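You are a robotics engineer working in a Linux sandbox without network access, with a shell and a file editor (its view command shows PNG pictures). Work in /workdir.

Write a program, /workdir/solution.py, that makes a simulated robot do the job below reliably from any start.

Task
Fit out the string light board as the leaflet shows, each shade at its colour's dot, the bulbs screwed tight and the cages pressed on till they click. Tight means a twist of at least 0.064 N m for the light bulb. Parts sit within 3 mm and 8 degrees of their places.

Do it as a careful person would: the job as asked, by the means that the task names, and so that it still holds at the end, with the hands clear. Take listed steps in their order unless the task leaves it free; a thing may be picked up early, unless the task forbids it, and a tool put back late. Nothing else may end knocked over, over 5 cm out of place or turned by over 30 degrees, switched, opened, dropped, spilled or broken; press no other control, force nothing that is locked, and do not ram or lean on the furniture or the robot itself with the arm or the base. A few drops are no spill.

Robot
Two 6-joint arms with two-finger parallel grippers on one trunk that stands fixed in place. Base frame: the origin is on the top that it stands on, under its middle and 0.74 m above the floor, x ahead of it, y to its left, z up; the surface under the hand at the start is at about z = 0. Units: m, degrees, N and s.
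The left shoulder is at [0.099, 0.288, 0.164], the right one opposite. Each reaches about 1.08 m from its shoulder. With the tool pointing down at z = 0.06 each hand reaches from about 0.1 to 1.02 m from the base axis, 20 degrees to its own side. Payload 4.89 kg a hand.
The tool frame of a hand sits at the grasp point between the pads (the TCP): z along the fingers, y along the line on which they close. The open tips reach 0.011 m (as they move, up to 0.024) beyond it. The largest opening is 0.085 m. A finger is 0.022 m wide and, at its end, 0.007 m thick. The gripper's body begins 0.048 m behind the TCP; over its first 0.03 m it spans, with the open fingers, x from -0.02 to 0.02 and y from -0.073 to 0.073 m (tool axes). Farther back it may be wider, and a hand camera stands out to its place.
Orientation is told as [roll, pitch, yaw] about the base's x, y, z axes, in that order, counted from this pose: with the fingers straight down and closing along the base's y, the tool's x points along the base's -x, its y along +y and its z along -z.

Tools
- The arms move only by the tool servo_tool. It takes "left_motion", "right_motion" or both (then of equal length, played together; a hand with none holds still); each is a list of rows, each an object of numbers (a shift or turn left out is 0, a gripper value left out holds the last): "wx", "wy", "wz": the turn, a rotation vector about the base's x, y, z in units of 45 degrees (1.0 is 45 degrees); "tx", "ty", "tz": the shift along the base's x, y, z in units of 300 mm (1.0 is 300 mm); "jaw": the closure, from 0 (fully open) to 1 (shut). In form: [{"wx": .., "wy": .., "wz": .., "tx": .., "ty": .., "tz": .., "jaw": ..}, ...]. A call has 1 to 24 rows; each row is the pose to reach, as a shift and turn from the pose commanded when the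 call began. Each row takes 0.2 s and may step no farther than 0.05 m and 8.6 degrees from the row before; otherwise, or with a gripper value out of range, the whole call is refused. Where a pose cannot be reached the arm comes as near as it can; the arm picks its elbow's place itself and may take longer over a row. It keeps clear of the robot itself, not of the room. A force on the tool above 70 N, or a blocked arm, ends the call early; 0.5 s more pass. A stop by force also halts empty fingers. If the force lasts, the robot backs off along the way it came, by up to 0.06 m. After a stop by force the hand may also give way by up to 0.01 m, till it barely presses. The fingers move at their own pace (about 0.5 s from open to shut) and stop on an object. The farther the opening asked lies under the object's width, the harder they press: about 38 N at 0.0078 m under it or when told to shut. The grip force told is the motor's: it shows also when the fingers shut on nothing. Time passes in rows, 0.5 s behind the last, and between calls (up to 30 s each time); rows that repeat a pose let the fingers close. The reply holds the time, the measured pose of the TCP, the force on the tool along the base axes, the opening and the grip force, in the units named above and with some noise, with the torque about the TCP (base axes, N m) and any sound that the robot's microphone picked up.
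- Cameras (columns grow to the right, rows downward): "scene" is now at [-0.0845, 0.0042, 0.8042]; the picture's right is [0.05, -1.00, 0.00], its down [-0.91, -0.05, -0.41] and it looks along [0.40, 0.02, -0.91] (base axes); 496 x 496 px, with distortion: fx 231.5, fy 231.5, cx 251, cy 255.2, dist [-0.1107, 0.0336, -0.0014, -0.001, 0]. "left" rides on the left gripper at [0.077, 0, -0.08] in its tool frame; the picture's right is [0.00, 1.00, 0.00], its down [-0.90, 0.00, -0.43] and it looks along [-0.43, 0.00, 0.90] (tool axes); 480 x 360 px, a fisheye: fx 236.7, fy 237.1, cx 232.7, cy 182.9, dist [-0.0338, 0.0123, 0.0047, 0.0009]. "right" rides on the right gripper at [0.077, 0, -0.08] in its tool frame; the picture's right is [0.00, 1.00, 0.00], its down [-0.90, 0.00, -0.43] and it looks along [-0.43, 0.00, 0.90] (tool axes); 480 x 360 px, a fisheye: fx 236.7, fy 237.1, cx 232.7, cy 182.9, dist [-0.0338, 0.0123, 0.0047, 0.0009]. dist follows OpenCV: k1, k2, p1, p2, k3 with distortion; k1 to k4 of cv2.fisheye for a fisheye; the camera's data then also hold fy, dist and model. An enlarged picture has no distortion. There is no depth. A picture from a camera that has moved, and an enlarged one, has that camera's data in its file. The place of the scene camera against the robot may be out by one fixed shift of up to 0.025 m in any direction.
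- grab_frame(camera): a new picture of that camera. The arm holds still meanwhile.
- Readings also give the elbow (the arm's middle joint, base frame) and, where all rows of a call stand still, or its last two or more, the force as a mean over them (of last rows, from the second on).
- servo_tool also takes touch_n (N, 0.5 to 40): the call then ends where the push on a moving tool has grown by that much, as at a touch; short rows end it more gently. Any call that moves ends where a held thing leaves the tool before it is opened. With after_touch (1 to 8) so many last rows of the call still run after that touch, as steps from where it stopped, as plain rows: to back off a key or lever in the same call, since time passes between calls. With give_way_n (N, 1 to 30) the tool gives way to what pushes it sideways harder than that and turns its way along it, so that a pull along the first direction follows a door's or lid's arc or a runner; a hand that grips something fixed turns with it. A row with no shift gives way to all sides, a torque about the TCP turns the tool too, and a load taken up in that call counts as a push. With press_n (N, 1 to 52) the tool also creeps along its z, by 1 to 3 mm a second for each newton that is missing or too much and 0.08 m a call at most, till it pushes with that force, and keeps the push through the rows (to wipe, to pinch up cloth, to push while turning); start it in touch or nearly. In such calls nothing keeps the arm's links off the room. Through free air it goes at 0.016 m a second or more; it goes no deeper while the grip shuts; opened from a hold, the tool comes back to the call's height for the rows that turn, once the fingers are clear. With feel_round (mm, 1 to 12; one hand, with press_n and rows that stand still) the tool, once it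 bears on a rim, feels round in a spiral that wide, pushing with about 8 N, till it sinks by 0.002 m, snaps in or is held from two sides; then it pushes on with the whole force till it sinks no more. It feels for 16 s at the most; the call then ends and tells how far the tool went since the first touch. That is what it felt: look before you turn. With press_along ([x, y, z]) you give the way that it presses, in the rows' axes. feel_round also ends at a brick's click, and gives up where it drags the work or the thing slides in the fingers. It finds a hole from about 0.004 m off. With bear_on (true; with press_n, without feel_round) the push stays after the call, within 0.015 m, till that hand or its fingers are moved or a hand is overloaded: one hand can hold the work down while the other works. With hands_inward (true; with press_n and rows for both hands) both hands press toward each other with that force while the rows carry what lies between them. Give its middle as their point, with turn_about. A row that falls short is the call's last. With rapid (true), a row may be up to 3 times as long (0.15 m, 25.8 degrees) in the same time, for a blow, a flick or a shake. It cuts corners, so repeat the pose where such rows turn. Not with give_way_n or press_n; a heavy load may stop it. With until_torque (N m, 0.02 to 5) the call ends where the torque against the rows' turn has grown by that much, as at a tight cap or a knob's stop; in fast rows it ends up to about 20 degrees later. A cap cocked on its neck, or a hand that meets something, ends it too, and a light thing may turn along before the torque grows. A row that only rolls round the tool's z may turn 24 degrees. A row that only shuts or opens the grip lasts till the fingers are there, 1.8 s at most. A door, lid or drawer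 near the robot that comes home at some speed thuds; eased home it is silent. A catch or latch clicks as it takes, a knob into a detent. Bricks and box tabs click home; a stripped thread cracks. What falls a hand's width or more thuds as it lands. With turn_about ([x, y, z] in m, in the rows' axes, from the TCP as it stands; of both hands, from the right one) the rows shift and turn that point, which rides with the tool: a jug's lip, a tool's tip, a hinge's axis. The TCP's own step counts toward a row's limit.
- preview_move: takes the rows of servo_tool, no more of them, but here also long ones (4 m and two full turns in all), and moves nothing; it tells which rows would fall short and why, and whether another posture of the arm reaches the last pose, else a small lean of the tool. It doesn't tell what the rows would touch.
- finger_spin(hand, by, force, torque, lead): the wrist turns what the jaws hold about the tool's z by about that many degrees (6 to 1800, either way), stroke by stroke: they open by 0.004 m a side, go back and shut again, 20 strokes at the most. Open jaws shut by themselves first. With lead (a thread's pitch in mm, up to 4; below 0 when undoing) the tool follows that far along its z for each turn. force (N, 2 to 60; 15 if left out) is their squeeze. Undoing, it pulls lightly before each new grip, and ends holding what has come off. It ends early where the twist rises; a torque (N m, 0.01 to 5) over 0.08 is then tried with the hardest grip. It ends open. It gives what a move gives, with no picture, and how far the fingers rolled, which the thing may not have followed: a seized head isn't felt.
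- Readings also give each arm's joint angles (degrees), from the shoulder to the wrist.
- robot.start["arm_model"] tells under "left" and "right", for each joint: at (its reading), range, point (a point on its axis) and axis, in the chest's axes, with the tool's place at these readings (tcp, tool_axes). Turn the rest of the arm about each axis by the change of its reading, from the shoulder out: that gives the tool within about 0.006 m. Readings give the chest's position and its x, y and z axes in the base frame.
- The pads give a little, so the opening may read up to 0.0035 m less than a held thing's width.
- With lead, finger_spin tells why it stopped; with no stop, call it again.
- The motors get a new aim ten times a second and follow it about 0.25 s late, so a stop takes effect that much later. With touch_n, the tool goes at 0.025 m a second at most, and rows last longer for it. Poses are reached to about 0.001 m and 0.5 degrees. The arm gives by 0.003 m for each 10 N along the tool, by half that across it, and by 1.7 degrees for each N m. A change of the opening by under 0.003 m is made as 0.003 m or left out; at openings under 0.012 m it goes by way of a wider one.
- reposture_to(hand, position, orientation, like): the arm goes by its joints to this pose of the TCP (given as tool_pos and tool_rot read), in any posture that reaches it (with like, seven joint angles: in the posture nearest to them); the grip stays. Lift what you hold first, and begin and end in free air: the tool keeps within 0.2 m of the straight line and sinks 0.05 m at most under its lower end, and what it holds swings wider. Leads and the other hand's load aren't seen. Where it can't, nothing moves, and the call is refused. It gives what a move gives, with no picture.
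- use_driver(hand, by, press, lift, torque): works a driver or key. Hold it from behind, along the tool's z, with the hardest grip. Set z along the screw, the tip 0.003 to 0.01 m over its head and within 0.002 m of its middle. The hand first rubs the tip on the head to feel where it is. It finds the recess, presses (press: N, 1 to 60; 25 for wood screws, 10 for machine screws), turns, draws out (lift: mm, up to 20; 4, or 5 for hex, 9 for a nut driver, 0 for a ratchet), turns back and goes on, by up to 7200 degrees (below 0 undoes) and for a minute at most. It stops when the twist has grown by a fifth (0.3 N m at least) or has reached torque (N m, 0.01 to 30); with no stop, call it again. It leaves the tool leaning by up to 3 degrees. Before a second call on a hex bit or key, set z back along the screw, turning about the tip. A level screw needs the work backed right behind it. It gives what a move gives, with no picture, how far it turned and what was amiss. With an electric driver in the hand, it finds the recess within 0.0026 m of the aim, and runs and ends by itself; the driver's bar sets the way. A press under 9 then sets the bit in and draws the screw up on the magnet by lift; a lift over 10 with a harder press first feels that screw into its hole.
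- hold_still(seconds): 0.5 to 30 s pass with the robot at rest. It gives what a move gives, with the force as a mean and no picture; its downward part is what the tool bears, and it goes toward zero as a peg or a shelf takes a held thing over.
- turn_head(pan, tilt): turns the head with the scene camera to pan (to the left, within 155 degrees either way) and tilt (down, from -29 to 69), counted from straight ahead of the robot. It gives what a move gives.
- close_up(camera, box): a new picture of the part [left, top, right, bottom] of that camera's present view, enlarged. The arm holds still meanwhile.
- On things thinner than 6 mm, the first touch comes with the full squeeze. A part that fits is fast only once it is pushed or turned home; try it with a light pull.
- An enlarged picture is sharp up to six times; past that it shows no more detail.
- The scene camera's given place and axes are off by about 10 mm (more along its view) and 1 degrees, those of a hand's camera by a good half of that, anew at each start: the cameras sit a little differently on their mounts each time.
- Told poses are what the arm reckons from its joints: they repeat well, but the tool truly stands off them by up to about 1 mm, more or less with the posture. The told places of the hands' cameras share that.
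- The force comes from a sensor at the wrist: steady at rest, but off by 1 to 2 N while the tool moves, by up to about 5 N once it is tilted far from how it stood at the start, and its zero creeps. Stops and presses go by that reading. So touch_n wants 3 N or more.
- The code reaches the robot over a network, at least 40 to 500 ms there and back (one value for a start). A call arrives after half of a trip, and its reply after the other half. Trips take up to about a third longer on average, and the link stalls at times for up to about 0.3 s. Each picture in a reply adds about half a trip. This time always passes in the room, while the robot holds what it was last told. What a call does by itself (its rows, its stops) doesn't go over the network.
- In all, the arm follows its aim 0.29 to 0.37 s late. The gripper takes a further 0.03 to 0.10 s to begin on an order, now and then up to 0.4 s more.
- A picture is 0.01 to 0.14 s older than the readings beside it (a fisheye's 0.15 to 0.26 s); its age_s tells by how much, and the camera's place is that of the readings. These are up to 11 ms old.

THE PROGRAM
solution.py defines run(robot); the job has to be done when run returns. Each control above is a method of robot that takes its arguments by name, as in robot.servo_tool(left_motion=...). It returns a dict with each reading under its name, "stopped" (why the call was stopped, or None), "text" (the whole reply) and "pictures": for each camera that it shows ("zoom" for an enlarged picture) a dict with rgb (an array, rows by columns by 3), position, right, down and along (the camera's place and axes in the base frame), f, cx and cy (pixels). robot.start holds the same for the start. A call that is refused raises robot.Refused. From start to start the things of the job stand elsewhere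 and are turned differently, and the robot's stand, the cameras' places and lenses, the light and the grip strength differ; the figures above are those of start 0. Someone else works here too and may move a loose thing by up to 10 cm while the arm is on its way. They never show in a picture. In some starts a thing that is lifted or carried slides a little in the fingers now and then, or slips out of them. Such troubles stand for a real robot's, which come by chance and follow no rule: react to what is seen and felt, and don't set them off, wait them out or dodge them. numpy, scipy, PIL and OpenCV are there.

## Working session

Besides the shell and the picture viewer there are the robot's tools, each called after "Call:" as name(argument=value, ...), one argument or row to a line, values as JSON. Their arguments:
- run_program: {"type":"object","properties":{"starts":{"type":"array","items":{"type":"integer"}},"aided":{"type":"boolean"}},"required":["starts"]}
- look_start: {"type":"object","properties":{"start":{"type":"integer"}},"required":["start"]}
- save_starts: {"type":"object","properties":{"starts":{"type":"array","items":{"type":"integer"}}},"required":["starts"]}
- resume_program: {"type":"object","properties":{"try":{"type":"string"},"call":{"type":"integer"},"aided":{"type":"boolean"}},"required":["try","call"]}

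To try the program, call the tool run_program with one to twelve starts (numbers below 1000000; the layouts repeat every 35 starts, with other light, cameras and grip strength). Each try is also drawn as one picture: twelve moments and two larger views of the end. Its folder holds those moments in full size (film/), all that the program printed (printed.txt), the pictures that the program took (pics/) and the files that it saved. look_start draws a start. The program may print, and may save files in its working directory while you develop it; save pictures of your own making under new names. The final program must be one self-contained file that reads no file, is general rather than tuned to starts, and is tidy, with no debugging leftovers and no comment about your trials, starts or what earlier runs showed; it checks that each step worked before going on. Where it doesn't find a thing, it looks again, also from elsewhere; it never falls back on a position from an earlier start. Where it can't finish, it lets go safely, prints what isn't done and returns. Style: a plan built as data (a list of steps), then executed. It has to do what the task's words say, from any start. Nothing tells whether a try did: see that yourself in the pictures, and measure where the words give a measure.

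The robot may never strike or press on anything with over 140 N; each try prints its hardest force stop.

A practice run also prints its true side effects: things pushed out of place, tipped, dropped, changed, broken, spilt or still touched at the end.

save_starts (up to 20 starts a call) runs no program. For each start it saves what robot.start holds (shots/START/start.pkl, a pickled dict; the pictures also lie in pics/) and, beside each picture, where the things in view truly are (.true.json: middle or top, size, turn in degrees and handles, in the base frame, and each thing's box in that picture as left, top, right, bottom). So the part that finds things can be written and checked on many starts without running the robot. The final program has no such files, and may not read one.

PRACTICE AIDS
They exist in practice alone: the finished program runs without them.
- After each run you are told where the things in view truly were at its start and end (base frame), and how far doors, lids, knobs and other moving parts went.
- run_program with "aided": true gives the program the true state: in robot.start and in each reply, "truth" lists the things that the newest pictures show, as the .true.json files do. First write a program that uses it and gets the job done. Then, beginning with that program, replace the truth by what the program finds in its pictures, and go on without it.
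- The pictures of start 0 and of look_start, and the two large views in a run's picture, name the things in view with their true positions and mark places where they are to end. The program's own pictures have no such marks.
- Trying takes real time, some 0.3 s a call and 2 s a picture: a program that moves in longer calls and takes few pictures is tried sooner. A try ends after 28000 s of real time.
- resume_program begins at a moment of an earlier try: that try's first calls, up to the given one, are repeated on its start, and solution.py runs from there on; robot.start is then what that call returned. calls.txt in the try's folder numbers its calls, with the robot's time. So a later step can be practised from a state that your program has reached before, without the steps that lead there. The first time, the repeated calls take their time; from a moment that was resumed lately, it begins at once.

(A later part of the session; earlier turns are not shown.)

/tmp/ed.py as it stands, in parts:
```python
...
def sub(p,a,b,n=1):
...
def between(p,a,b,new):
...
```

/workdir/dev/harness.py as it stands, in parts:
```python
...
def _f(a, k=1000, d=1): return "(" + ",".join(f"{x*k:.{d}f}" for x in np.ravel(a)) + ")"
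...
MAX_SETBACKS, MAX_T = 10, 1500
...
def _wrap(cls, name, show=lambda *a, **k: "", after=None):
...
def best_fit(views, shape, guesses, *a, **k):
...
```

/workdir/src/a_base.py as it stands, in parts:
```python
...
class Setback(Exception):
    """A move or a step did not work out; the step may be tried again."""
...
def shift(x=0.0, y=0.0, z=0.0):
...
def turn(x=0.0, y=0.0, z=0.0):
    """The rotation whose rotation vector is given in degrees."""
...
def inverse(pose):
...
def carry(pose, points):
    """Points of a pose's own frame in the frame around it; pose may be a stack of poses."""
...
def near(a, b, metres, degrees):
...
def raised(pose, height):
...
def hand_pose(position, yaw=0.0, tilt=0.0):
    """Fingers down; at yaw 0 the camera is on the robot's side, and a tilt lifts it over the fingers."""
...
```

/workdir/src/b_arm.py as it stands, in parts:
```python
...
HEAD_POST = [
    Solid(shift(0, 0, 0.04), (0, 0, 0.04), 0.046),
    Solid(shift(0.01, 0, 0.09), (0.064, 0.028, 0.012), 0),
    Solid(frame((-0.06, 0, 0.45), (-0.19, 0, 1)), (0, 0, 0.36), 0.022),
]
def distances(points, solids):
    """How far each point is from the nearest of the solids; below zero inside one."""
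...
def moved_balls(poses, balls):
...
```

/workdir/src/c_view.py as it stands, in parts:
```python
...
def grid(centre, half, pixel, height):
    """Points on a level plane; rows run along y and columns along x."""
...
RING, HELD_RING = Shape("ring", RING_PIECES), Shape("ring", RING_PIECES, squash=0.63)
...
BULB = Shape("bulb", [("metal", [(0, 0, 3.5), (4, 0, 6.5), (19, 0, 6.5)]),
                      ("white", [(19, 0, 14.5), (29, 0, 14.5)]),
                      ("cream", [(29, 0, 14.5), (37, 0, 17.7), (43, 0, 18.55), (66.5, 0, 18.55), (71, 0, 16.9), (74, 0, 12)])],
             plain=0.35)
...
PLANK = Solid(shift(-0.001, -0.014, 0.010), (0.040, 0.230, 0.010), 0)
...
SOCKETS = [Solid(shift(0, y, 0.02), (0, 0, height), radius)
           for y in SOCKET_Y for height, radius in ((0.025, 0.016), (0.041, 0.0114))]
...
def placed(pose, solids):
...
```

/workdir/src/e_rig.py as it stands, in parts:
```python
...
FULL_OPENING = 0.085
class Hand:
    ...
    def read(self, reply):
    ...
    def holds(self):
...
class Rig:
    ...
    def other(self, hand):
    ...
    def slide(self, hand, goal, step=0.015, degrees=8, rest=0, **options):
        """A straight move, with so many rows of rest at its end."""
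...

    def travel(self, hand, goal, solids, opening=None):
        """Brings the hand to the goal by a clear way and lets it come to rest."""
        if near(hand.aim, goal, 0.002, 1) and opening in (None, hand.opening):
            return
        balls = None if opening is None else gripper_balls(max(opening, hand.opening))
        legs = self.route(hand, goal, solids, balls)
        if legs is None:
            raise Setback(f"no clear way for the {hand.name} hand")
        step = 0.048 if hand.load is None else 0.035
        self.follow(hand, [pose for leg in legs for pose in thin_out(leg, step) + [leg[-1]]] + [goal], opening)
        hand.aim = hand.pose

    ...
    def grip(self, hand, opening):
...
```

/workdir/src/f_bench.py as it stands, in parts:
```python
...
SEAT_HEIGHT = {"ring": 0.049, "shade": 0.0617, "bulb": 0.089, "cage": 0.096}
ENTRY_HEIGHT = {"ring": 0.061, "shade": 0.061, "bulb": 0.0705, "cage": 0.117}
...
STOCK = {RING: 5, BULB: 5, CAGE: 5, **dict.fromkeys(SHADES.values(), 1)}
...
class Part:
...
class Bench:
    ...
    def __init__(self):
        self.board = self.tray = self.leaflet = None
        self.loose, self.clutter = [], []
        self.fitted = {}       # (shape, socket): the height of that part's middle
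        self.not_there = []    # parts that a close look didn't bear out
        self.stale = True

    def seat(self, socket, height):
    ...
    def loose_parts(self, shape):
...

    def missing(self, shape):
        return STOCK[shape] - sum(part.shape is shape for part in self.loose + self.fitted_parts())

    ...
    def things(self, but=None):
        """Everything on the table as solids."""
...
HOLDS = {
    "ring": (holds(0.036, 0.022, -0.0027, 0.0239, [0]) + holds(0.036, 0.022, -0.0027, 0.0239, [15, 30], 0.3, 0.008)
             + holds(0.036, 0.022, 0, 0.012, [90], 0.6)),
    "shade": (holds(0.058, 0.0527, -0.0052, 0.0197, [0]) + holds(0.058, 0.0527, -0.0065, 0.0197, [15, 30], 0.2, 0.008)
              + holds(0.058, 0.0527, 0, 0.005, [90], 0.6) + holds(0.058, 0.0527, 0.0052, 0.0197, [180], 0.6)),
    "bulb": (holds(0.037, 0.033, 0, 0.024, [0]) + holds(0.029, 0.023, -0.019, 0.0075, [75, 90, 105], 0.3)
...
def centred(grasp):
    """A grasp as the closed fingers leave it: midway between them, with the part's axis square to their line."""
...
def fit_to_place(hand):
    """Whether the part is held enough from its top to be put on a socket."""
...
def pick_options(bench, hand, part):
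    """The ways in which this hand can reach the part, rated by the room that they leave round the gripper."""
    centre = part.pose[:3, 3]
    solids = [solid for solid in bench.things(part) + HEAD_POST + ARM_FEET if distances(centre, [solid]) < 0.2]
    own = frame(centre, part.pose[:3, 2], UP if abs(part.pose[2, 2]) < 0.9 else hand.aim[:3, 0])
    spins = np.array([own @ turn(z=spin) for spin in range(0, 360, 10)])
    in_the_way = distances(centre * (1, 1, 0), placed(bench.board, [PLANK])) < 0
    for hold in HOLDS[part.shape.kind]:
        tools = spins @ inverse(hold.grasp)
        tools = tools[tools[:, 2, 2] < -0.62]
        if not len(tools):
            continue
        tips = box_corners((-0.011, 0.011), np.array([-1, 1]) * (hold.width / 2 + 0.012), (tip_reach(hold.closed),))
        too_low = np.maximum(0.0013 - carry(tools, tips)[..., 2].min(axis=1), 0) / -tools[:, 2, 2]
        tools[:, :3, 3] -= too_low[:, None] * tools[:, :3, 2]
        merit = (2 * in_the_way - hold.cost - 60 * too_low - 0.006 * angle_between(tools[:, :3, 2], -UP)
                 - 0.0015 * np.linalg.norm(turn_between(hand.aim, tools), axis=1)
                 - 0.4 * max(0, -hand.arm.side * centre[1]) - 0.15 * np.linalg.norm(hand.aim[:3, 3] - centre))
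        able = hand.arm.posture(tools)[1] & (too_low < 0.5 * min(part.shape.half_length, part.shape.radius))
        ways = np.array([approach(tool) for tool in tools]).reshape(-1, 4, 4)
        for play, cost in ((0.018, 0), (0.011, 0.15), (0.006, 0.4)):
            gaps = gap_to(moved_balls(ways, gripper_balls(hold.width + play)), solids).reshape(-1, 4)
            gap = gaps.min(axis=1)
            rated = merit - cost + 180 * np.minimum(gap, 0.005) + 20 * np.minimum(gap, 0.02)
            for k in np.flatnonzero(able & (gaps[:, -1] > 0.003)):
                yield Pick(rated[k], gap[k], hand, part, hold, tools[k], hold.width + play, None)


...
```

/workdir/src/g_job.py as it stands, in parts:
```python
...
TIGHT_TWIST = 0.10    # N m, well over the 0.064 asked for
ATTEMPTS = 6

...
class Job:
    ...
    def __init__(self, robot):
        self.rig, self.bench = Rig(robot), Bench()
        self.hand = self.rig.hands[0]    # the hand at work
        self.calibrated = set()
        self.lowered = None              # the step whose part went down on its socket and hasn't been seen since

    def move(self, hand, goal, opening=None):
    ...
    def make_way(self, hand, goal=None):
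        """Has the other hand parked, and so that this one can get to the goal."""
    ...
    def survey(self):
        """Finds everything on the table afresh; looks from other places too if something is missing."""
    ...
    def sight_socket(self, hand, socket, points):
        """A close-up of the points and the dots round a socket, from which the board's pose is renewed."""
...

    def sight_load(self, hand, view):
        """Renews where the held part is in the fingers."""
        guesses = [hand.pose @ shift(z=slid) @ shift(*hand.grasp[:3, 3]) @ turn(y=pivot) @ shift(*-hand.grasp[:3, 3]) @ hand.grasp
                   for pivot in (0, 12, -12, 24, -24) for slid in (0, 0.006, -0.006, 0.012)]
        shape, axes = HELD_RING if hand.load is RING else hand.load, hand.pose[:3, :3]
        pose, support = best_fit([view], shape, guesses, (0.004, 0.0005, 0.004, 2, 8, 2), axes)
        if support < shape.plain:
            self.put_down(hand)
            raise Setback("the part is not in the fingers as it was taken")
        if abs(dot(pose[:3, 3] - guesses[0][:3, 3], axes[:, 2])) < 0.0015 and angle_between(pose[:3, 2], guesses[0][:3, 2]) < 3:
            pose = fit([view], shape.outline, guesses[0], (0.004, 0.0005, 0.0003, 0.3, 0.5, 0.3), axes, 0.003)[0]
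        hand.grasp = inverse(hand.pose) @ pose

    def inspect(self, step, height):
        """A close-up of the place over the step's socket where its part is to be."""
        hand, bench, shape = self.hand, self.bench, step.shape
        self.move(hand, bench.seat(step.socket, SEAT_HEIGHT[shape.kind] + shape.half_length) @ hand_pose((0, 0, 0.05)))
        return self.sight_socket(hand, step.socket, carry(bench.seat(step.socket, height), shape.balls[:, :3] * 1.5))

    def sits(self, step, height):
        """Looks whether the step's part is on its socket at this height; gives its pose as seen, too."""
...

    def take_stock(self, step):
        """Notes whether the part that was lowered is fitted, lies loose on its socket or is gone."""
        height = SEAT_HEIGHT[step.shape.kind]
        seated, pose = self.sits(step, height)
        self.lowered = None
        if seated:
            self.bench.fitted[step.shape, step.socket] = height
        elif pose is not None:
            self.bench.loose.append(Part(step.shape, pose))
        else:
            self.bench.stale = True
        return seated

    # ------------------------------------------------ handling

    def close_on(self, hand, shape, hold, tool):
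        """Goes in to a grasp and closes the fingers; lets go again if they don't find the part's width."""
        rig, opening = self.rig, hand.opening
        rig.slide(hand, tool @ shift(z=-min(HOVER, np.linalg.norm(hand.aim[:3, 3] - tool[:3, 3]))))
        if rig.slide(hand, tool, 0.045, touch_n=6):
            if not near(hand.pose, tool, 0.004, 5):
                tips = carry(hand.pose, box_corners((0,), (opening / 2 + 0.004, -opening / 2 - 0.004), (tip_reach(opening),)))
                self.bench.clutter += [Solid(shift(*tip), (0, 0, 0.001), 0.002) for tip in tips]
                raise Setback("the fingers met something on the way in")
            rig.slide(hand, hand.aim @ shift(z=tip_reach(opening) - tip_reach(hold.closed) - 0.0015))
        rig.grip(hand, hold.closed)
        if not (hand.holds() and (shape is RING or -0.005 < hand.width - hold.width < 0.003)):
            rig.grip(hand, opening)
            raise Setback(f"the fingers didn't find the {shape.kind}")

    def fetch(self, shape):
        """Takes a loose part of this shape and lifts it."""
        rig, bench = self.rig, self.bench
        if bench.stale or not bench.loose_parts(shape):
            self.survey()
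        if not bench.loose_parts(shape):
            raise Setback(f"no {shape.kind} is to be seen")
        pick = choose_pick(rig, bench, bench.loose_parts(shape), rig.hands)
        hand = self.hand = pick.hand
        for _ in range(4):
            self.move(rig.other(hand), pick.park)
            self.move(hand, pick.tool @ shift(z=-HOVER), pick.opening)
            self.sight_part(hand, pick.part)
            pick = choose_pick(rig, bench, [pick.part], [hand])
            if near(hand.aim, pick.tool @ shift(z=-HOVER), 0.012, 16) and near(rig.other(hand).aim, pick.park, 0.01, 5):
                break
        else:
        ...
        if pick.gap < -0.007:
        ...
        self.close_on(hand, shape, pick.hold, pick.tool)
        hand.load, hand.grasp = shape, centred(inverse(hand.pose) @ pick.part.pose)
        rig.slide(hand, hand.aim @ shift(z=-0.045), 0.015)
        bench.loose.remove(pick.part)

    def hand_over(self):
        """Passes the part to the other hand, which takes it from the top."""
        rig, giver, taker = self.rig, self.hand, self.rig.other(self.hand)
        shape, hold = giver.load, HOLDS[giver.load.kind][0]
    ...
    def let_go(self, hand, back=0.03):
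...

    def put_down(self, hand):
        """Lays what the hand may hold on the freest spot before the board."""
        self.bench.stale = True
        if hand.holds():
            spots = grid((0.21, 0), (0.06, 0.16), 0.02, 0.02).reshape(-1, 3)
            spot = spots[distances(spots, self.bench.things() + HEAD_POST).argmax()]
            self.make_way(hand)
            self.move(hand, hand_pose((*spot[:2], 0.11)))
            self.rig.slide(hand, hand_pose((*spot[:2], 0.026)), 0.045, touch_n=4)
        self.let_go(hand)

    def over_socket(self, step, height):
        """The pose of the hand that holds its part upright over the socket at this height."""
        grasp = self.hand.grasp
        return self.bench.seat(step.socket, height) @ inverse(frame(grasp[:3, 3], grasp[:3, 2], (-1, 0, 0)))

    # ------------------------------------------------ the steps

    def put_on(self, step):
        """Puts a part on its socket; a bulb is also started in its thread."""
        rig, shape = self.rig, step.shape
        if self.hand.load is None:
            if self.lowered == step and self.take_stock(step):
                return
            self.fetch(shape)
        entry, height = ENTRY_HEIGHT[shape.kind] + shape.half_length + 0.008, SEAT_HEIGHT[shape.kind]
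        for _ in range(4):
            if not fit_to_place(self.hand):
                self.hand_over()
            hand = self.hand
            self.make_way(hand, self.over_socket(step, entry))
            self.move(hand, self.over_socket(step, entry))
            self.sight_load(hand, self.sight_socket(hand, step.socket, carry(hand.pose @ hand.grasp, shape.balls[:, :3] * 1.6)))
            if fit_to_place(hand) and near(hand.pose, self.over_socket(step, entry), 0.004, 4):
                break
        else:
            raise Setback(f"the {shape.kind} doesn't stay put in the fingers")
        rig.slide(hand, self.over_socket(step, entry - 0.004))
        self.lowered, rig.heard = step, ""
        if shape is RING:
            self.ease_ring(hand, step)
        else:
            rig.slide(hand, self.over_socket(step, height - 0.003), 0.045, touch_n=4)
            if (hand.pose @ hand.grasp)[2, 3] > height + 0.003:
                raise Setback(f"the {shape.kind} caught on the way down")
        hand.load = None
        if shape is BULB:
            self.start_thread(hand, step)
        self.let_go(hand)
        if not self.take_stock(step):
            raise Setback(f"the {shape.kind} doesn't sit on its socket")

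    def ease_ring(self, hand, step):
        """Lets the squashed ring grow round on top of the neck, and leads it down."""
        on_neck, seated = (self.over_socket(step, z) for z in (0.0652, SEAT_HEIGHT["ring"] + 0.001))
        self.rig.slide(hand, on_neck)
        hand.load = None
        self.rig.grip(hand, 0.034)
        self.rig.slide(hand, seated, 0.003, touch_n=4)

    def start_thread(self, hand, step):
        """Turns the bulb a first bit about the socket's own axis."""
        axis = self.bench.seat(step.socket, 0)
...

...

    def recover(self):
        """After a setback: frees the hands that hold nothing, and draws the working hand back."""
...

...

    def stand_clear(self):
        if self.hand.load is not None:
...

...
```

```bash
cd /workdir && cat dev/harness.py dev/x_ease.py; cat /tmp/ed.py; cat dev/lib.py
```

```text
# ================= development harness (not part of the program) =================
import pickle as _pk, io as _io, base64 as _b64, time as _tm, os as _os, traceback as _tb
RESUME = None
_LOG = open("log.txt", "w")
_S = dict(n=0, t=0.0, truth=[], pics=0, meta=[], depth=0, job=None, last=None)
_NAMES = {RING: "ring", HELD_RING: "heldring", BULB: "bulb", CAGE: "cage", **{v: k for k, v in SHADES.items()}}
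_os.makedirs("ov", exist_ok=True)
def _f(a, k=1000, d=1): return "(" + ",".join(f"{x*k:.{d}f}" for x in np.ravel(a)) + ")"
def log(*a): print(f"{_S['n']:4d} {_S['t']:6.1f} " + "  " * _S["depth"], *a, file=_LOG, flush=True)
MAX_SETBACKS, MAX_T = 10, 1500
class _Abort(Exception): pass
class _Spy:
    def __init__(s, robot): s.r, s.start, s.Refused = robot, robot.start, robot.Refused
    def __getattr__(s, name):
        f = getattr(s.r, name)
        def g(**kw):
            try: rep = f(**kw)
            except s.Refused as e:
                log("REFUSED", name, e); raise
            _S["n"] += 1; _S["t"] = rep.get("t", _S["t"])
            if rep.get("pictures"):
                _S["pics"] += 1; _S["truth"] = rep.get("truth") or []
            for h in ("left", "right"):
                rows = kw.get(h + "_motion")
                if rows or (name in ("finger_spin",) and kw.get("hand") == h):
                    o = {k: v for k, v in kw.items() if "motion" not in k}
                    log(f". {h[0].upper()} {len(rows or [])}r", _f(rep[h + "_tool_pos"]), _f(rep[h + "_tool_rot"], 1, 0), f"w{rep[h+'_grip_width']*1e3:.1f} g{rep[h+'_gripper_force']:.1f}",
                        "F" + _f(rep[h + "_wrist_force"], 1), f"Tz{rep[h+'_wrist_torque'][2]:.3f}", o or "", (rep["stopped"] or "")[:70], rep.get("heard") or "")
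            if name == "hold_still": log(". still", *[f"{h[0]}:Tz{rep[h+'_wrist_torque'][2]:.3f} Fz{rep[h+'_wrist_force'][2]:.1f}" for h in ("left", "right")], rep.get("heard") or "")
            return rep
        return g
def _truth_near(kind, p):
    key = {"ring": "ring", "shade": "shade", "bulb": "bulb", "cage": "cage", "board": "board"}[kind]
    c = [t for t in _S["truth"] if key in t["name"] and "centre" in t]
    if not c: return ""
    t = min(c, key=lambda t: np.linalg.norm(np.array(t["centre"]) - p))
    return f"err{_f(p - np.array(t['centre']))} tilt{t.get('tilt', 0)} yaw{t.get('yaw', 0)}"
def _overlay(view, pts, tag):
    im = view.picture["rgb"].copy()
    for P, col in pts:
        P = P[view.sees(P)]
        if len(P):
            u, v = project(view.picture, carry(inverse(view.pose), P))
            for a, b in zip(u, v): cv2.circle(im, (int(a * 16), int(b * 16)), 13, col, -1, cv2.LINE_AA, 4)
    cv2.putText(im, f"{_S['n']} {tag}", (4, 18), 0, 0.55, (255, 255, 255), 2); cv2.putText(im, f"{_S['n']} {tag}", (4, 18), 0, 0.55, (0, 0, 0), 1)
    cv2.imwrite(f"ov/{_S['n']:04d}_{tag.split()[0]}.jpg", im[..., ::-1], [1, 85])
def _outl(view, shape, pose): return carry(pose, shape.outline(carry(inverse(pose), view.origin))[0])
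def _wrap(cls, name, show=lambda *a, **k: "", after=None):
    if not hasattr(cls, name): return
    f = getattr(cls, name)
    def g(self, *a, **k):
        log(name, show(self, *a, **k)); _S["depth"] += 1; t0 = _tm.process_time()
        try: r = f(self, *a, **k)
        except Setback as e:
            if not getattr(e, "seen", 0):
                log("SETBACK", e); e.seen = 1; _S["setbacks"] = _S.get("setbacks", 0) + 1
                if _S["setbacks"] > MAX_SETBACKS or _S["t"] > MAX_T: raise _Abort()
            raise
        finally: _S["depth"] -= 1
        if after: after(self, r, *a, **k)
        return r
    g.__name__ = name; setattr(cls, name, g)
_pic = Rig.picture
def _picture(self, hand, points=None):
    v = _pic(self, hand, points); _S["last"] = v
    _S["meta"].append(dict(n=_S["n"], k=_S["pics"], hand=hand.name, tool=v.tool, blockers=v.blockers.astype(np.float32), correction=hand.camera.correction, width=hand.width,
                           truth=_S["truth"], picture={k: x for k, x in v.picture.items() if k != "rgb"}))
    return v
Rig.picture = _picture
_bf = best_fit
def best_fit(views, shape, guesses, *a, **k):
    r = _bf(views, shape, guesses, *a, **k)
    log(f"fit {shape.kind} sup{r[1]:.2f} at{_f(r[0][:3,3])} tilt{angle_between(r[0][:3,2], UP):.1f} moved{_f(r[0][:3,3]-guesses[0][:3,3])}", _truth_near(shape.kind, r[0][:3, 3]))
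    _S["meta"][-1].setdefault("fits", []).append((_NAMES[shape], guesses[0], r))
    _overlay(views[0], [(_outl(views[0], shape, r[0]), (0, 255, 255))], f"{shape.kind} {r[1]:.2f}")
    return r
_fb = fit_board
def fit_board(views, pose, *a, **k):
    r = _fb(views, pose, *a, **k)
    if _S["job"] and len(_S["job"].calibrated) == 2:
        log(f"fit board sup{r[1]:.2f} moved{_f(r[0][:2,3]-pose[:2,3])} {turn_between(pose, r[0])[2]:.2f}deg")
        _S["meta"][-1]["board"] = (pose, r)
    return r
_cal = calibrate
def calibrate(views, boards):
    r = _cal(views, boards); c = views[0].camera.correction
    log(f"cal n{len(views)} agreed{r[1]:.2f} board{_f(r[0][:2,3])} corr{_f(c[:3,3])}{_f(turn_between(np.eye(4), c), 1, 2)}"); return r
_cp = choose_pick
def choose_pick(*a, **k):
    t0 = _tm.process_time(); p = _cp(*a, **k)
    log(f"pick {p.hand.name} part{_f(p.part.pose[:3,3], d=0)} tilt{angle_between(p.tool[:3,2], -UP):.0f} gap{p.gap*1e3:.1f} open{p.opening*1e3:.0f} cost{p.hold.cost} cpu{_tm.process_time()-t0:.1f}"); return p
def _after_survey(self, r, *a, **k):
    b = self.bench
    log("missing", [b.missing(x) for x in STOCK], "clutter", len(b.clutter))
    for p in b.loose: log("  loose", _NAMES[p.shape], _f(p.pose[:3, 3], d=0), f"tilt{angle_between(p.pose[:3,2], UP):.0f}")
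def _after_load(self, r, hand, *a, **k): log("grasp", _f(hand.grasp[:3, 3]), _f(hand.grasp[:3, 2], 1, 3))
_st = lambda self, step, *a, **k: f"{_NAMES[step.shape]} {step.socket}"
_wrap(Job, "survey", after=_after_survey); _wrap(Job, "sight_load", after=_after_load)
for _n in ("calibrate", "fetch", "hand_over", "put_down", "recover", "close_on", "let_go", "stand_clear", "sight_part", "start_thread", "review", "settle", "ease_ring", "stroke", "inspect"): _wrap(Job, _n)
_wrap(Job, "sits", _st, lambda self, r, *a, **k: log("->", r[0]))
for _n in {s.action.__name__ for s in PLAN}: _wrap(Job, _n, _st)
PLAN = [s._replace(action=getattr(Job, s.action.__name__)) for s in PLAN]
class _P(_pk.Pickler):
    def persistent_id(s, o):
        if isinstance(o, Shape): return ("shape", _NAMES[o])
        if isinstance(o, _Spy): return ("robot",)
        if isinstance(o, type) and o in (Job, Rig, Hand, Arm, Camera, Bench, Part, Solid, Step): return ("cls", o.__name__)
        if callable(o) and getattr(Job, getattr(o, "__name__", ""), None) is o: return ("act", o.__name__)
        if isinstance(o, np.ndarray) and o.dtype == np.uint8 and o.ndim == 3: return ("img", o.shape)
class _U(_pk.Unpickler):
    def persistent_load(s, i):
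        return ({v: k for k, v in _NAMES.items()}[i[1]] if i[0] == "shape" else _S["spy"] if i[0] == "robot" else globals()[i[1]] if i[0] == "cls"
                else getattr(Job, i[1]) if i[0] == "act" else np.zeros(i[1], np.uint8))
_att = Job.attempt
_STATES = {}
def _attempt(self, action, *a):
    _S["job"] = self
    if a and a[0] in PLAN:
        k = PLAN.index(a[0])
        if RESUME and k < RESUME[0] or k >= STOP_AT: return True
        if k not in _STATES:
            b = _io.BytesIO(); _P(b).dump(self); _STATES[k] = (_S["n"], b.getvalue())
        log(f"=== step {k}")
    elif RESUME and action.__name__ in ("rise", "survey"): return True
    return _att(self, action, *a)
Job.attempt = _attempt
STOP_AT = 99
_run = run
def run(robot):
    spy = _S["spy"] = _Spy(robot); t0 = _tm.process_time()
    if RESUME:
        _S["n"] = RESUME[1]; job = _U(_io.BytesIO(_b64.b64decode(RESUME[2]))).load()
        def init(self, robot): self.__dict__.update(job.__dict__)
        Job.__init__ = init
    try: _run(spy)
    except _Abort: print("ABORTED")
    except Exception:
        log(_tb.format_exc()); raise
    finally:
        _pk.dump(dict(meta=_S["meta"], states=_STATES), open("meta.pkl", "wb"))
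        print(f"calls {_S['n']} t {_S['t']:.0f} pics {_S['pics']} cpu {_tm.process_time()-t0:.0f}")
_V = [0]
def _ease(self, hand, step):
    v = _V[0] % 5; _V[0] += 1; rig = self.rig; log("VARIANT", v)
    at = lambda z: self.over_socket(step, z)
    seated = at(0.050)
    rig.slide(hand, at(0.0652)); hand.load = None
    if v == 0: rig.grip(hand, 0.034)
    if v == 1:
        for w in (0.028, 0.031, 0.034): rig.follow(hand, [hand.aim], w)
    if v == 2:
        rig.follow(hand, [at(0.0645)], 0.029); rig.follow(hand, [at(0.0635)], 0.0325)
    if v == 3: rig.grip(hand, 0.037)
    if v == 4: rig.follow(hand, [at(0.0645), at(0.0635)], 0.0325)
    rig.slide(hand, seated, 0.003, touch_n=4)
Job.ease_ring = _ease
import re
def sub(p,a,b,n=1):
    s=open('/workdir/'+p).read(); assert s.count(a)>=1,(p,a); assert n==0 or s.count(a)==n,(p,a,s.count(a)); open('/workdir/'+p,'w').write(s.replace(a,b))
def between(p,a,b,new):
    s=open('/workdir/'+p).read(); i=s.index(a); j=s.index(b,i); open('/workdir/'+p,'w').write(s[:i]+new+s[j:])
import os; os.environ["OMP_NUM_THREADS"]=os.environ["OPENBLAS_NUM_THREADS"]="1"
import pickle,glob,sys,os
src=''.join(open(f).read() for f in sorted(glob.glob('/workdir/src/*.py')))
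exec(compile(src,'sol','exec'))
np.set_printoptions(precision=4,suppress=True,linewidth=170)
def sheet(ims,cols,out='/tmp/m.png',scale=1):
    h=max(i.shape[0] for i in ims); w=max(i.shape[1] for i in ims); rows=-(-len(ims)//cols)
    W=np.zeros((rows*h,cols*w,3),np.uint8)
    for k,i in enumerate(ims):
        if i.dtype!=np.uint8: i=np.clip(i*255,0,255).astype(np.uint8)
        if i.ndim==2: i=np.dstack([i]*3)
        W[k//cols*h:k//cols*h+i.shape[0],k%cols*w:k%cols*w+i.shape[1]]=i
    if scale!=1: W=cv2.resize(W,None,fx=scale,fy=scale,interpolation=cv2.INTER_AREA if scale<1 else cv2.INTER_CUBIC)
    cv2.imwrite(out,W[...,::-1])
def load_survey(s,run='010'):
    class R: start=pickle.load(open(f'/workdir/shots/{s}/start.pkl','rb'))
    rig=Rig(R); D=pickle.load(open(f'/workdir/runs/{run}_start{s}/data.pkl','rb')); V=[]; T={}
    for h in rig.hands: h.aim=hand_pose((0.4,0.55*h.arm.side,0.36))
    for hn,pose,w,c,tr in D['views']:
        h=rig.hands[hn=='right']; h.pose=pose; h.width=w
        V.append(View(c,h.camera,pose,rig.blockers(h)))
        for t in tr or []: T[(t['name'],tuple(np.round(t['centre'],2)))]=t
    return rig,V,list(T.values())
def draw(view,items,scale=2):
    im=cv2.resize(view.picture['rgb'],None,fx=scale,fy=scale,interpolation=cv2.INTER_CUBIC)
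    for pts,col in items:
        u,v=project(view.picture,carry(inverse(view.pose),pts))
        for a,b in zip(u,v):
            if abs(a)<2e3 and abs(b)<2e3: cv2.circle(im,(int((a+0.5)*scale*16-8),int((b+0.5)*scale*16-8)),12,col,-1,cv2.LINE_AA,4)
    return im
def outl(view,shape,pose):
    p=carry(pose,shape.outline(carry(inverse(pose),view.origin))[0]); return p[view.sees(p)]
def load_log(run,s):
    class R: start=pickle.load(open(f'/workdir/shots/{s}/start.pkl','rb'))
    rig=Rig(R); out=[]
    for i,(t,r) in enumerate(pickle.load(open(f'/workdir/runs/{run}_start{s}/log.pkl','rb'))):
        if 'left_tool_pos' in r:
            rig.read(r)
            for h in rig.hands: h.aim=h.pose
        for k,c in (r.get('pictures') or {}).items():
            if k=='scene': continue
            h=min(rig.hands,key=lambda h:np.linalg.norm((h.pose@h.camera.mount)[:3,3]-c['position']))
            v=View(c,h.camera,h.pose,rig.blockers(h)); v.hand=h; v.index=i; v.truth=r.get('truth'); v.kind=k; v.width=h.width; out.append(v)
    return rig,out
def calibrated(rig,s):
    _,V=load_log('006',s); boards={}
    for h in rig.hands:
        W=[v for v in V if v.hand.name==h.name and v.kind!='zoom'][-12:]
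        sc,B=find_flat([W[8],W[11]],BOARD_BLOTS,(0.16,0.27))
        P,ag=calibrate(W,[match([v],BOARD_BLOTS[1:],[B],0.016,(0.06,0.18),0.0015)[0][1] for v in W]); P,ag=calibrate(W,[P]*len(W))
        h.camera.correction=W[0].camera.correction; boards[h.name]=P
    return boards
def tpose(t):
    return frame(t['centre'],UP)
NAMES={RING:'ring',HELD_RING:'heldring',BULB:'bulb',CAGE:'cage',**{v:k for k,v in SHADES.items()}}; BYNAME={v:k for k,v in NAMES.items()}
def load_meta(run):
    M=pickle.load(open(f'/workdir/runs/{run}/meta.pkl','rb'))['meta']
    files=[f for f in sorted(glob.glob(f'/workdir/runs/{run}/pics/*.png'),key=lambda f:int(os.path.basename(f).split('_')[0])) if not os.path.basename(f).startswith('000_')]
    files=files[len(files)-len(M):] if len(files)>=len(M) else None
    for m,f in zip(M,files): m['file']=f
    return M
def view_of(m):
    cam=Camera.__new__(Camera); cam.correction=m['correction']
    return View(dict(m['picture'],rgb=cv2.imread(m['file'])[...,::-1].copy()),cam,m['tool'],m['blockers'].astype(float))
def truth_near(m,kind,p):
    c=[t for t in m['truth'] if kind in t['name']]
    return min(c,key=lambda t:np.linalg.norm(np.array(t['centre'])-p)) if c else None
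```

```bash
cd /workdir && grep -n -A14 "sight_load" runs/015_start2/log.txt | sed -n 1,75p | cut -c1-170
```

```text
81:  73  157.4    sight_load 
82-  73  157.4      fit ring sup0.95 at(370.2,99.1,72.4) tilt1.7 moved(0.2,-0.0,-0.8) err(1.2,0.1,-0.6) tilt1 yaw-50.0
83-  73  157.4    grasp (0.7,-0.1,21.1) (0.005,-0.000,-1.000)
84-  74  159.2    . L 1r (370.7,100.0,89.6) (-0,0,0) w22.0 g4.6 F(-0.3,-0.2,-0.1) Tz0.010   
85-  74  159.2    VARIANT 0
86-  75  160.4    . L 1r (370.7,100.1,85.9) (-0,0,0) w22.0 g5.3 F(-1.1,0.5,1.4) Tz0.010   
87-  76  162.2    . L 3r (371.2,100.2,85.8) (-0,0,0) w33.5 g0.0 F(-0.7,0.0,0.1) Tz0.010   
88-  77  164.4    . L 6r (371.5,99.8,76.2) (-0,0,0) w33.5 g0.4 F(0.0,0.1,1.0) Tz0.010 {'touch_n': 4} stopped in row 6 (left hand): the force on the tool changed by as muc
89-  77  164.4    let_go 
90-  78  166.1      . L 3r (371.5,99.7,76.2) (-0,0,0) w47.6 g0.0 F(-0.2,0.2,0.1) Tz0.010   
91-  79  167.5      . L 2r (371.6,100.6,106.4) (-0,0,0) w47.6 g0.1 F(-0.4,0.0,0.0) Tz-0.020   
92-  79  167.5    sits ring 0
93-  79  167.5      inspect 
94-  80  169.2        . L 3r (370.1,99.4,103.2) (-0,0,-0) w47.6 g0.1 F(-0.2,0.1,0.2) Tz0.000   
95-  81  169.2        fit board sup0.98 moved(0.1,-0.1) 0.00deg
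--
114:  90  186.8    sight_load 
115-  90  186.8      fit ring sup0.95 at(369.4,22.0,74.0) tilt0.7 moved(-0.8,-0.1,0.8) err(-0.6,0.0,1.0) tilt0 yaw-139.0
116-  90  186.8    grasp (0.5,0.0,22.1) (-0.000,0.000,-1.000)
117-  91  188.4    . L 1r (371.5,22.0,91.4) (-0,0,0) w23.1 g3.4 F(-0.3,-0.1,0.2) Tz0.000   
118-  91  188.4    VARIANT 1
119-  92  189.7    . L 1r (371.4,21.9,87.3) (0,0,0) w23.1 g4.0 F(-0.2,0.0,0.4) Tz0.020   
120-  93  191.2    . L 1r (371.5,21.9,87.3) (0,0,0) w28.3 g1.3 F(-0.4,0.0,0.4) Tz0.010   
121-  94  193.0    . L 1r (371.5,21.9,87.2) (-0,0,0) w31.6 g0.9 F(-0.2,0.0,0.2) Tz0.010   
122-  95  194.9    . L 1r (371.5,21.9,87.2) (-0,0,0) w34.5 g0.0 F(-0.4,-0.1,0.5) Tz0.020   
123-  96  197.1    . L 6r (371.6,21.7,75.8) (0,0,0) w34.8 g0.6 F(0.0,-0.2,1.4) Tz0.020 {'touch_n': 4} stopped in row 6 (left hand): the force on the tool changed by as mu
124-  96  197.1    let_go 
125-  97  199.0      . L 3r (371.6,21.7,75.8) (0,0,0) w48.8 g0.1 F(-0.4,-0.1,0.5) Tz0.020   
126-  98  200.4      . L 2r (371.4,21.7,106.0) (-0,-0,0) w48.8 g0.1 F(-0.1,-0.1,-0.2) Tz-0.010   
127-  98  200.4    sits ring 1
128-  98  200.4      inspect 
--
149: 109  219.2    sight_load 
150- 109  219.2      fit ring sup0.85 at(367.2,-56.4,77.5) tilt1.2 moved(-3.2,-0.0,4.0) err(-1.8,0.6,3.5) tilt0 yaw22.0
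151- 109  219.2    grasp (3.1,-0.0,19.0) (-0.025,0.002,-1.000)
152- 110  221.5    . L 3r (373.2,-56.4,92.1) (-0,-1,0) w22.7 g2.9 F(0.0,0.0,0.3) Tz0.010   
153- 111  221.5    fit board sup1.00 moved(-0.4,-0.3) 0.00deg
154: 111  221.5    sight_load 
155- 111  221.5      fit ring sup0.87 at(370.4,-56.6,73.0) tilt0.4 moved(-0.2,-0.1,-0.1) err(-2.6,-0.6,4.0) tilt1 yaw23.0
156- 111  221.5    grasp (3.4,-0.1,19.0) (-0.025,0.002,-1.000)
157- 112  223.3    . L 1r (373.4,-56.6,88.4) (0,-2,0) w22.7 g2.7 F(-0.3,0.2,0.4) Tz0.000   
158- 112  223.3    VARIANT 2
159- 113  224.5    . L 1r (373.7,-56.7,85.7) (0,-2,0) w22.7 g3.3 F(-0.1,0.8,3.8) Tz0.020   
160- 114  225.9    . L 1r (373.4,-56.7,83.2) (0,-2,-0) w32.8 g11.7 F(0.1,-0.3,0.3) Tz0.010   
161- 115  227.7    . L 1r (373.4,-56.5,82.4) (0,-2,-0) w33.1 g2.0 F(-0.2,0.1,0.9) Tz0.010   
162- 116  229.4    . L 5r (373.6,-56.4,78.1) (0,-2,-0) w33.1 g1.6 F(0.0,-0.4,0.0) Tz0.000 {'touch_n': 4} stopped in row 4 (left hand): the force on the tool changed by as
163- 116  229.4    let_go 
164- 117  231.2      . L 3r (373.6,-56.4,78.2) (0,-2,-0) w47.2 g0.0 F(-0.1,-0.3,0.1) Tz0.000   
165- 118  232.7      . L 2r (373.5,-56.4,108.6) (0,-2,-0) w47.2 g0.0 F(-0.2,-0.2,-0.4) Tz-0.020   
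166- 118  232.7    sits ring 2
167- 118  232.7      inspect 
168- 119  234.3        . L 3r (370.6,-56.6,103.3) (0,0,0) w47.2 g0.0 F(-0.2,-0.2,0.0) Tz0.010   
--
280: 201  436.1    sight_load 
281- 201  436.1      fit ring sup0.81 at(368.4,-134.0,77.9) tilt4.0 moved(-4.0,-0.2,5.5) err(-1.6,-0.0,4.9) tilt0 yaw-23.0
282- 201  436.1    grasp (3.8,-0.2,15.7) (-0.066,0.002,-0.998)
283- 202  438.4    . R 3r (374.1,-134.2,89.6) (0,-4,0) w23.1 g2.6 F(0.1,-0.5,0.6) Tz0.020   
284- 203  438.4    fit board sup1.00 moved(0.4,-0.1) -0.03deg
285: 203  438.4    sight_load 
286- 203  438.4      fit ring sup0.87 at(371.5,-134.6,73.6) tilt0.5 moved(0.2,-0.2,-0.1) err(-2.5,-0.6,5.6) tilt4 yaw-22.0
287- 203  438.4    grasp (3.7,-0.4,15.7) (-0.066,0.003,-0.998)
288- 204  440.1    . R 1r (375.1,-134.6,85.4) (0,-4,0) w23.1 g2.7 F(-0.5,0.2,3.4) Tz0.000   
289- 204  440.1    VARIANT 3
290- 205  441.3    . R 1r (375.1,-134.5,81.6) (0,-4,0) w23.7 g3.5 F(0.0,0.0,2.7) Tz0.010   
291- 206  443.1    . R 3r (374.9,-134.8,80.4) (0,-4,-0) w36.8 g0.0 F(0.3,-0.2,0.4) Tz0.000   
292- 207  445.3    . R 6r (375.1,-134.8,65.5) (0,-4,-0) w36.4 g0.0 F(0.2,-0.2,0.6) Tz0.000 {'touch_n': 4}  
293- 207  445.3    let_go 
294- 208  447.1      . R 3r (375.1,-134.8,65.4) (0,-4,-0) w50.4 g0.1 F(0.0,0.3,0.7) Tz0.000   
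295- 209  448.5      . R 2r (373.0,-134.5,95.4) (0,-4,-0) w50.8 g0.2 F(0.0,0.0,-0.2) Tz-0.030   
296- 209  448.5    sits ring 3
297- 209  448.5      inspect 
298- 210  450.1        . R 3r (372.2,-135.3,102.9) (0,0,-0) w50.8 g0.1 F(0.0,-0.4,-0.3) Tz-0.030   
299- 211  450.1        fit board sup1.00 moved(-0.4,0.2) 0.02deg
--
370: 275  616.6    sight_load 
```

```bash
cd /workdir && rm dev/x_ease.py && cat > /tmp/e1.py <<'EOF'
exec(open('/tmp/ed.py').read())
sub('src/e_rig.py','''    def travel(self, hand, goal, solids, opening=None):''','''    def home_in(self, hand, goal):
        """Works off the play of the joints, till the hand's readings are at the goal."""
        for _ in range(5):
            self.slide(hand, goal, rest=1)
            if near(hand.pose, goal, 0.0005, 0.6):
                return

    def travel(self, hand, goal, solids, opening=None):''')
between('src/g_job.py','    def sight_load','    def inspect','''    def sight_load(self, hand, view):
        """Renews where the held part is in the fingers; puts it down if that isn't plain."""
        taken, middle = hand.pose @ hand.grasp, shift(*hand.grasp[:3, 3])
        if hand.load is RING:    # its squashed outline is too vague for more than a slide downward
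            guesses = [shift(z=-slid) @ taken for slid in (0, 0.003)]
            pose, support = best_fit([view], HELD_RING, guesses, (0.0001, 0.0003, 0.004, 0.5, 1, 0.5), taken[:3, :3])
            support *= -0.002 < taken[2, 3] - pose[2, 3] < 0.004
        else:
            guesses = [hand.pose @ shift(z=slid) @ middle @ turn(y=pivot) @ inverse(middle) @ hand.grasp
                       for pivot in (0, 12, -12, 24, -24) for slid in (0, 0.006, -0.006, 0.012)]
            pose, support = best_fit([view], hand.load, guesses, (0.004, 0.0005, 0.004, 2, 8, 2), hand.pose[:3, :3])
        if support < hand.load.plain:
            self.put_down(hand)
            raise Setback("the part is not in the fingers as it was taken")
        hand.grasp = inverse(hand.pose) @ pose

''')
between('src/g_job.py','    def take_stock','    # ------------------------------------------------ handling','''    def take_stock(self, step):
        """Notes whether the step's part is fitted, lies loose on its socket or isn't there."""
        bench, height = self.bench, SEAT_HEIGHT[step.shape.kind]
        seated, pose = self.sits(step, height)
        for part in bench.loose_parts(step.shape):
            if near(part.pose, bench.seat(step.socket, height), 0.025, np.inf):
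                bench.loose.remove(part)
        if seated:
            bench.fitted[step.shape, step.socket] = height
        elif pose is not None:
            bench.loose.append(Part(step.shape, pose))
        return seated

''')
sub('src/g_job.py','''        self.lowered = None              # the step whose part went down on its socket and hasn't been seen since
''','''        self.begun = set()               # the steps for which a part has been brought to the board
''')
sub('src/g_job.py','''        if not (hand.holds() and (shape is RING or -0.005 < hand.width - hold.width < 0.003)):
''','''        found = hand.squeeze < 12 if shape is RING else -0.005 < hand.width - hold.width < 0.003
        if not (hand.holds() and found):
''')
sub('src/g_job.py','''        if bench.stale or not bench.loose_parts(shape):
            self.survey()''','''        if bench.stale or len(bench.loose_parts(shape)) < bench.counted[shape] - bench.count_fitted(shape):
            self.survey()''') if 0 else None
sub('src/g_job.py','''        hand.load, hand.grasp = shape, centred(inverse(hand.pose) @ pick.part.pose)
        rig.slide(hand, hand.aim @ shift(z=-0.045), 0.015)
        bench.loose.remove(pick.part)
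''','''        hand.load, hand.grasp = shape, centred(inverse(hand.pose) @ pick.part.pose)
        rig.slide(hand, hand.aim @ shift(z=-0.045), 0.015)
        bench.loose.remove(pick.part)
        if shape is RING and pick.part.pose[2, 3] > RING.half_length + 0.001:
            self.put_down(hand)
            raise Setback("the ring has to be taken from where it lies flat")
''')
between('src/g_job.py','    def put_down','    def over_socket','''    def put_down(self, hand):
        """Stands what the hand may hold on the freest spot before the board, as upright as the hand can."""
        rig, bench = self.rig, self.bench
        if not hand.holds():
            bench.stale = True
            return self.let_go(hand)
        spots = grid((0.21, 0), (0.06, 0.16), 0.02, 0.02).reshape(-1, 3)
        spot = spots[distances(spots, bench.things() + HEAD_POST).argmax()]
        axis = hand.grasp[:3, 2] * -np.sign(hand.grasp[2, 2])
        tilt = np.degrees(np.arctan2(axis[0], -axis[2]))
        tool = hand_pose((*spot[:2], 0), 0, tilt if -36 < tilt < 46 else 0)
        balls = moved_balls(tool, hand.balls())
        tool[2, 3] = 0.001 - (balls[:, 2] - balls[:, 3]).min()
        self.make_way(hand, raised(tool, tool[2, 3] + 0.04))
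        self.move(hand, raised(tool, tool[2, 3] + 0.04))
        rig.slide(hand, tool, 0.045, touch_n=4)
        bench.loose.append(Part(hand.load, hand.pose @ hand.grasp))
        self.let_go(hand)

''')
between('src/g_job.py','    def put_on','    def start_thread','''    def put_on(self, step):
        """Puts a part on its socket; a bulb is also started in its thread."""
        rig, shape = self.rig, step.shape
        if self.hand.load is None:
            if step in self.begun and self.take_stock(step):
                return
            self.fetch(shape)
        self.begun.add(step)
        self.line_up(step)
        hand, height, rig.heard = self.hand, SEAT_HEIGHT[shape.kind], ""
        if shape is RING:
            self.ease_ring(hand, step)
        else:
            rig.slide(hand, self.over_socket(step, height - 0.003), 0.045, touch_n=4)
            if (hand.pose @ hand.grasp)[2, 3] > height + 0.003:
                raise Setback(f"the {shape.kind} caught on the way down")
        hand.load = None
        if shape is BULB:
            self.start_thread(hand, step)
        self.let_go(hand)
        if not self.take_stock(step):
            raise Setback(f"the {shape.kind} doesn't sit on its socket")

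    def line_up(self, step):
        """Brings the held part upright over its socket, just clear of it, by what the camera shows of both."""
        shape = step.shape
        entry = ENTRY_HEIGHT[shape.kind] + shape.half_length
        for _ in range(4):
            if not fit_to_place(self.hand):
                self.hand_over()
            hand, above = self.hand, self.over_socket(step, entry + 0.008)
            self.make_way(hand, above)
            self.move(hand, above)
            points = carry(hand.pose @ hand.grasp, shape.balls[:, :3] * 1.6)
            self.sight_load(hand, self.sight_socket(hand, step.socket, points))
            if fit_to_place(hand) and near(hand.pose, self.over_socket(step, entry + 0.008), 0.005, 4):
                return self.rig.home_in(hand, self.over_socket(step, entry + 0.001))
        raise Setback(f"the {shape.kind} doesn't stay put in the fingers")

    def ease_ring(self, hand, step):
        """Lets the squashed ring grow round on top of the neck, and follows it down."""
        hand.load = None
        self.rig.grip(hand, 0.034)
        self.rig.slide(hand, self.over_socket(step, SEAT_HEIGHT["ring"] + 0.007), 0.003, touch_n=4)

''')
between('src/g_job.py','    def recover','    def stand_clear','''    def recover(self, afresh):
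        """After a setback: frees the hands that hold nothing and draws them back; afresh also puts a load down."""
        for hand in (self.rig.other(self.hand), self.hand):
            if hand.load is not None and not hand.holds():
                self.bench.stale |= self.bench.missing(hand.load) > 0
                hand.load = None
            if hand.load is None and hand.holds():
                self.rig.grip(hand, min(hand.width + 0.014, FULL_OPENING))
            if hand.aim[2, 3] < 0.24:
                self.rig.slide(hand, hand.aim @ shift(z=-0.05), rest=2)
        if afresh and self.hand.load is not None:
            self.put_down(self.hand)

    def attempt(self, action, *arguments):
        """Runs an action, and again after each setback; tells whether it worked in the end."""
        for count in range(ATTEMPTS):
            try:
                if count:
                    self.recover(afresh=count % 2 == 0)
                action(self, *arguments)
                return True
            except Setback as setback:
                print(f"{action.__name__}: {setback}")
        return False

''')
sub('src/g_job.py','ATTEMPTS = 6','ATTEMPTS = 8')
# surveys keep what lies on a socket
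sub('src/f_bench.py','''        self.loose, self.clutter = [], []
        for shape in STOCK:''','''        self.loose = [part for part in self.loose if self.on_socket(part) and part not in self.not_there]
        self.clutter = []
        for shape in STOCK:''')
sub('src/f_bench.py','''    def missing(self, shape):''','''    def on_socket(self, part):
        return distances(part.pose[:3, 3] * (1, 1, 0), placed(self.board, SOCKETS)) < 0.005 and part.pose[2, 3] > 0.045

    def missing(self, shape):''')
sub('src/f_bench.py','''    in_the_way = distances(centre * (1, 1, 0), placed(bench.board, [PLANK])) < 0
''','''    in_the_way = distances(centre * (1, 1, 0), placed(bench.board, [PLANK])) < 0
''')
sub('dev/harness.py','"ease_ring", "stroke"','"ease_ring", "line_up", "stroke"')
sub('dev/harness.py','''_wrap(Job, "sits"''','''_wrap(Rig, "home_in", lambda self, hand, goal: _f(goal[:3, 3]))
_wrap(Job, "sits"''')
EOF
python3 /tmp/e1.py && grep -n "lowered" src/*.py; python3 - <<'EOF'
exec(open('/workdir/dev/lib.py').read())
# check put_down tilt sign
for t in (-30,0,30):
    g=HOLDS['ring'][0].grasp
    g=turn(y=t)@g
    axis=g[:3,2]*-np.sign(g[2,2]); tilt=np.degrees(np.arctan2(axis[0],-axis[2]))
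    print(t,tilt,(hand_pose((0,0,0),0,tilt)@g)[:3,2])
EOF
```

```text
src/f_bench.py:3:# The height of a part's middle when it has been put on its socket, and of the top that it is lowered over.
-30 30.000000000000004 [0. 0. 1.]
0 7.016709298534876e-15 [-0.  0.  1.]
30 -29.999999999999986 [-0.  0.  1.]
```

```bash
cd /workdir && cat > /tmp/e2.py <<'EOF'
exec(open('/tmp/ed.py').read())
sub('src/g_job.py','''            bench.loose.append(Part(step.shape, pose))
        return seated
''','''            bench.loose.append(Part(step.shape, pose))
        else:
            bench.stale |= bench.missing(step.shape) > 0
        return seated
''')
sub('src/g_job.py','''        self.move(hand, bench.seat(step.socket, SEAT_HEIGHT[shape.kind] + shape.half_length) @ hand_pose((0, 0, 0.05)))
''','''        above = bench.seat(step.socket, SEAT_HEIGHT[shape.kind] + shape.half_length) @ hand_pose((0, 0, 0.05))
        self.make_way(hand, above)
        self.move(hand, above)
''')
sub('dev/harness.py','MAX_SETBACKS, MAX_T = 10, 1500','MAX_SETBACKS, MAX_T = 8, 2200')
EOF
python3 /tmp/e2.py && ./build.sh
```

```text
(no output)
```

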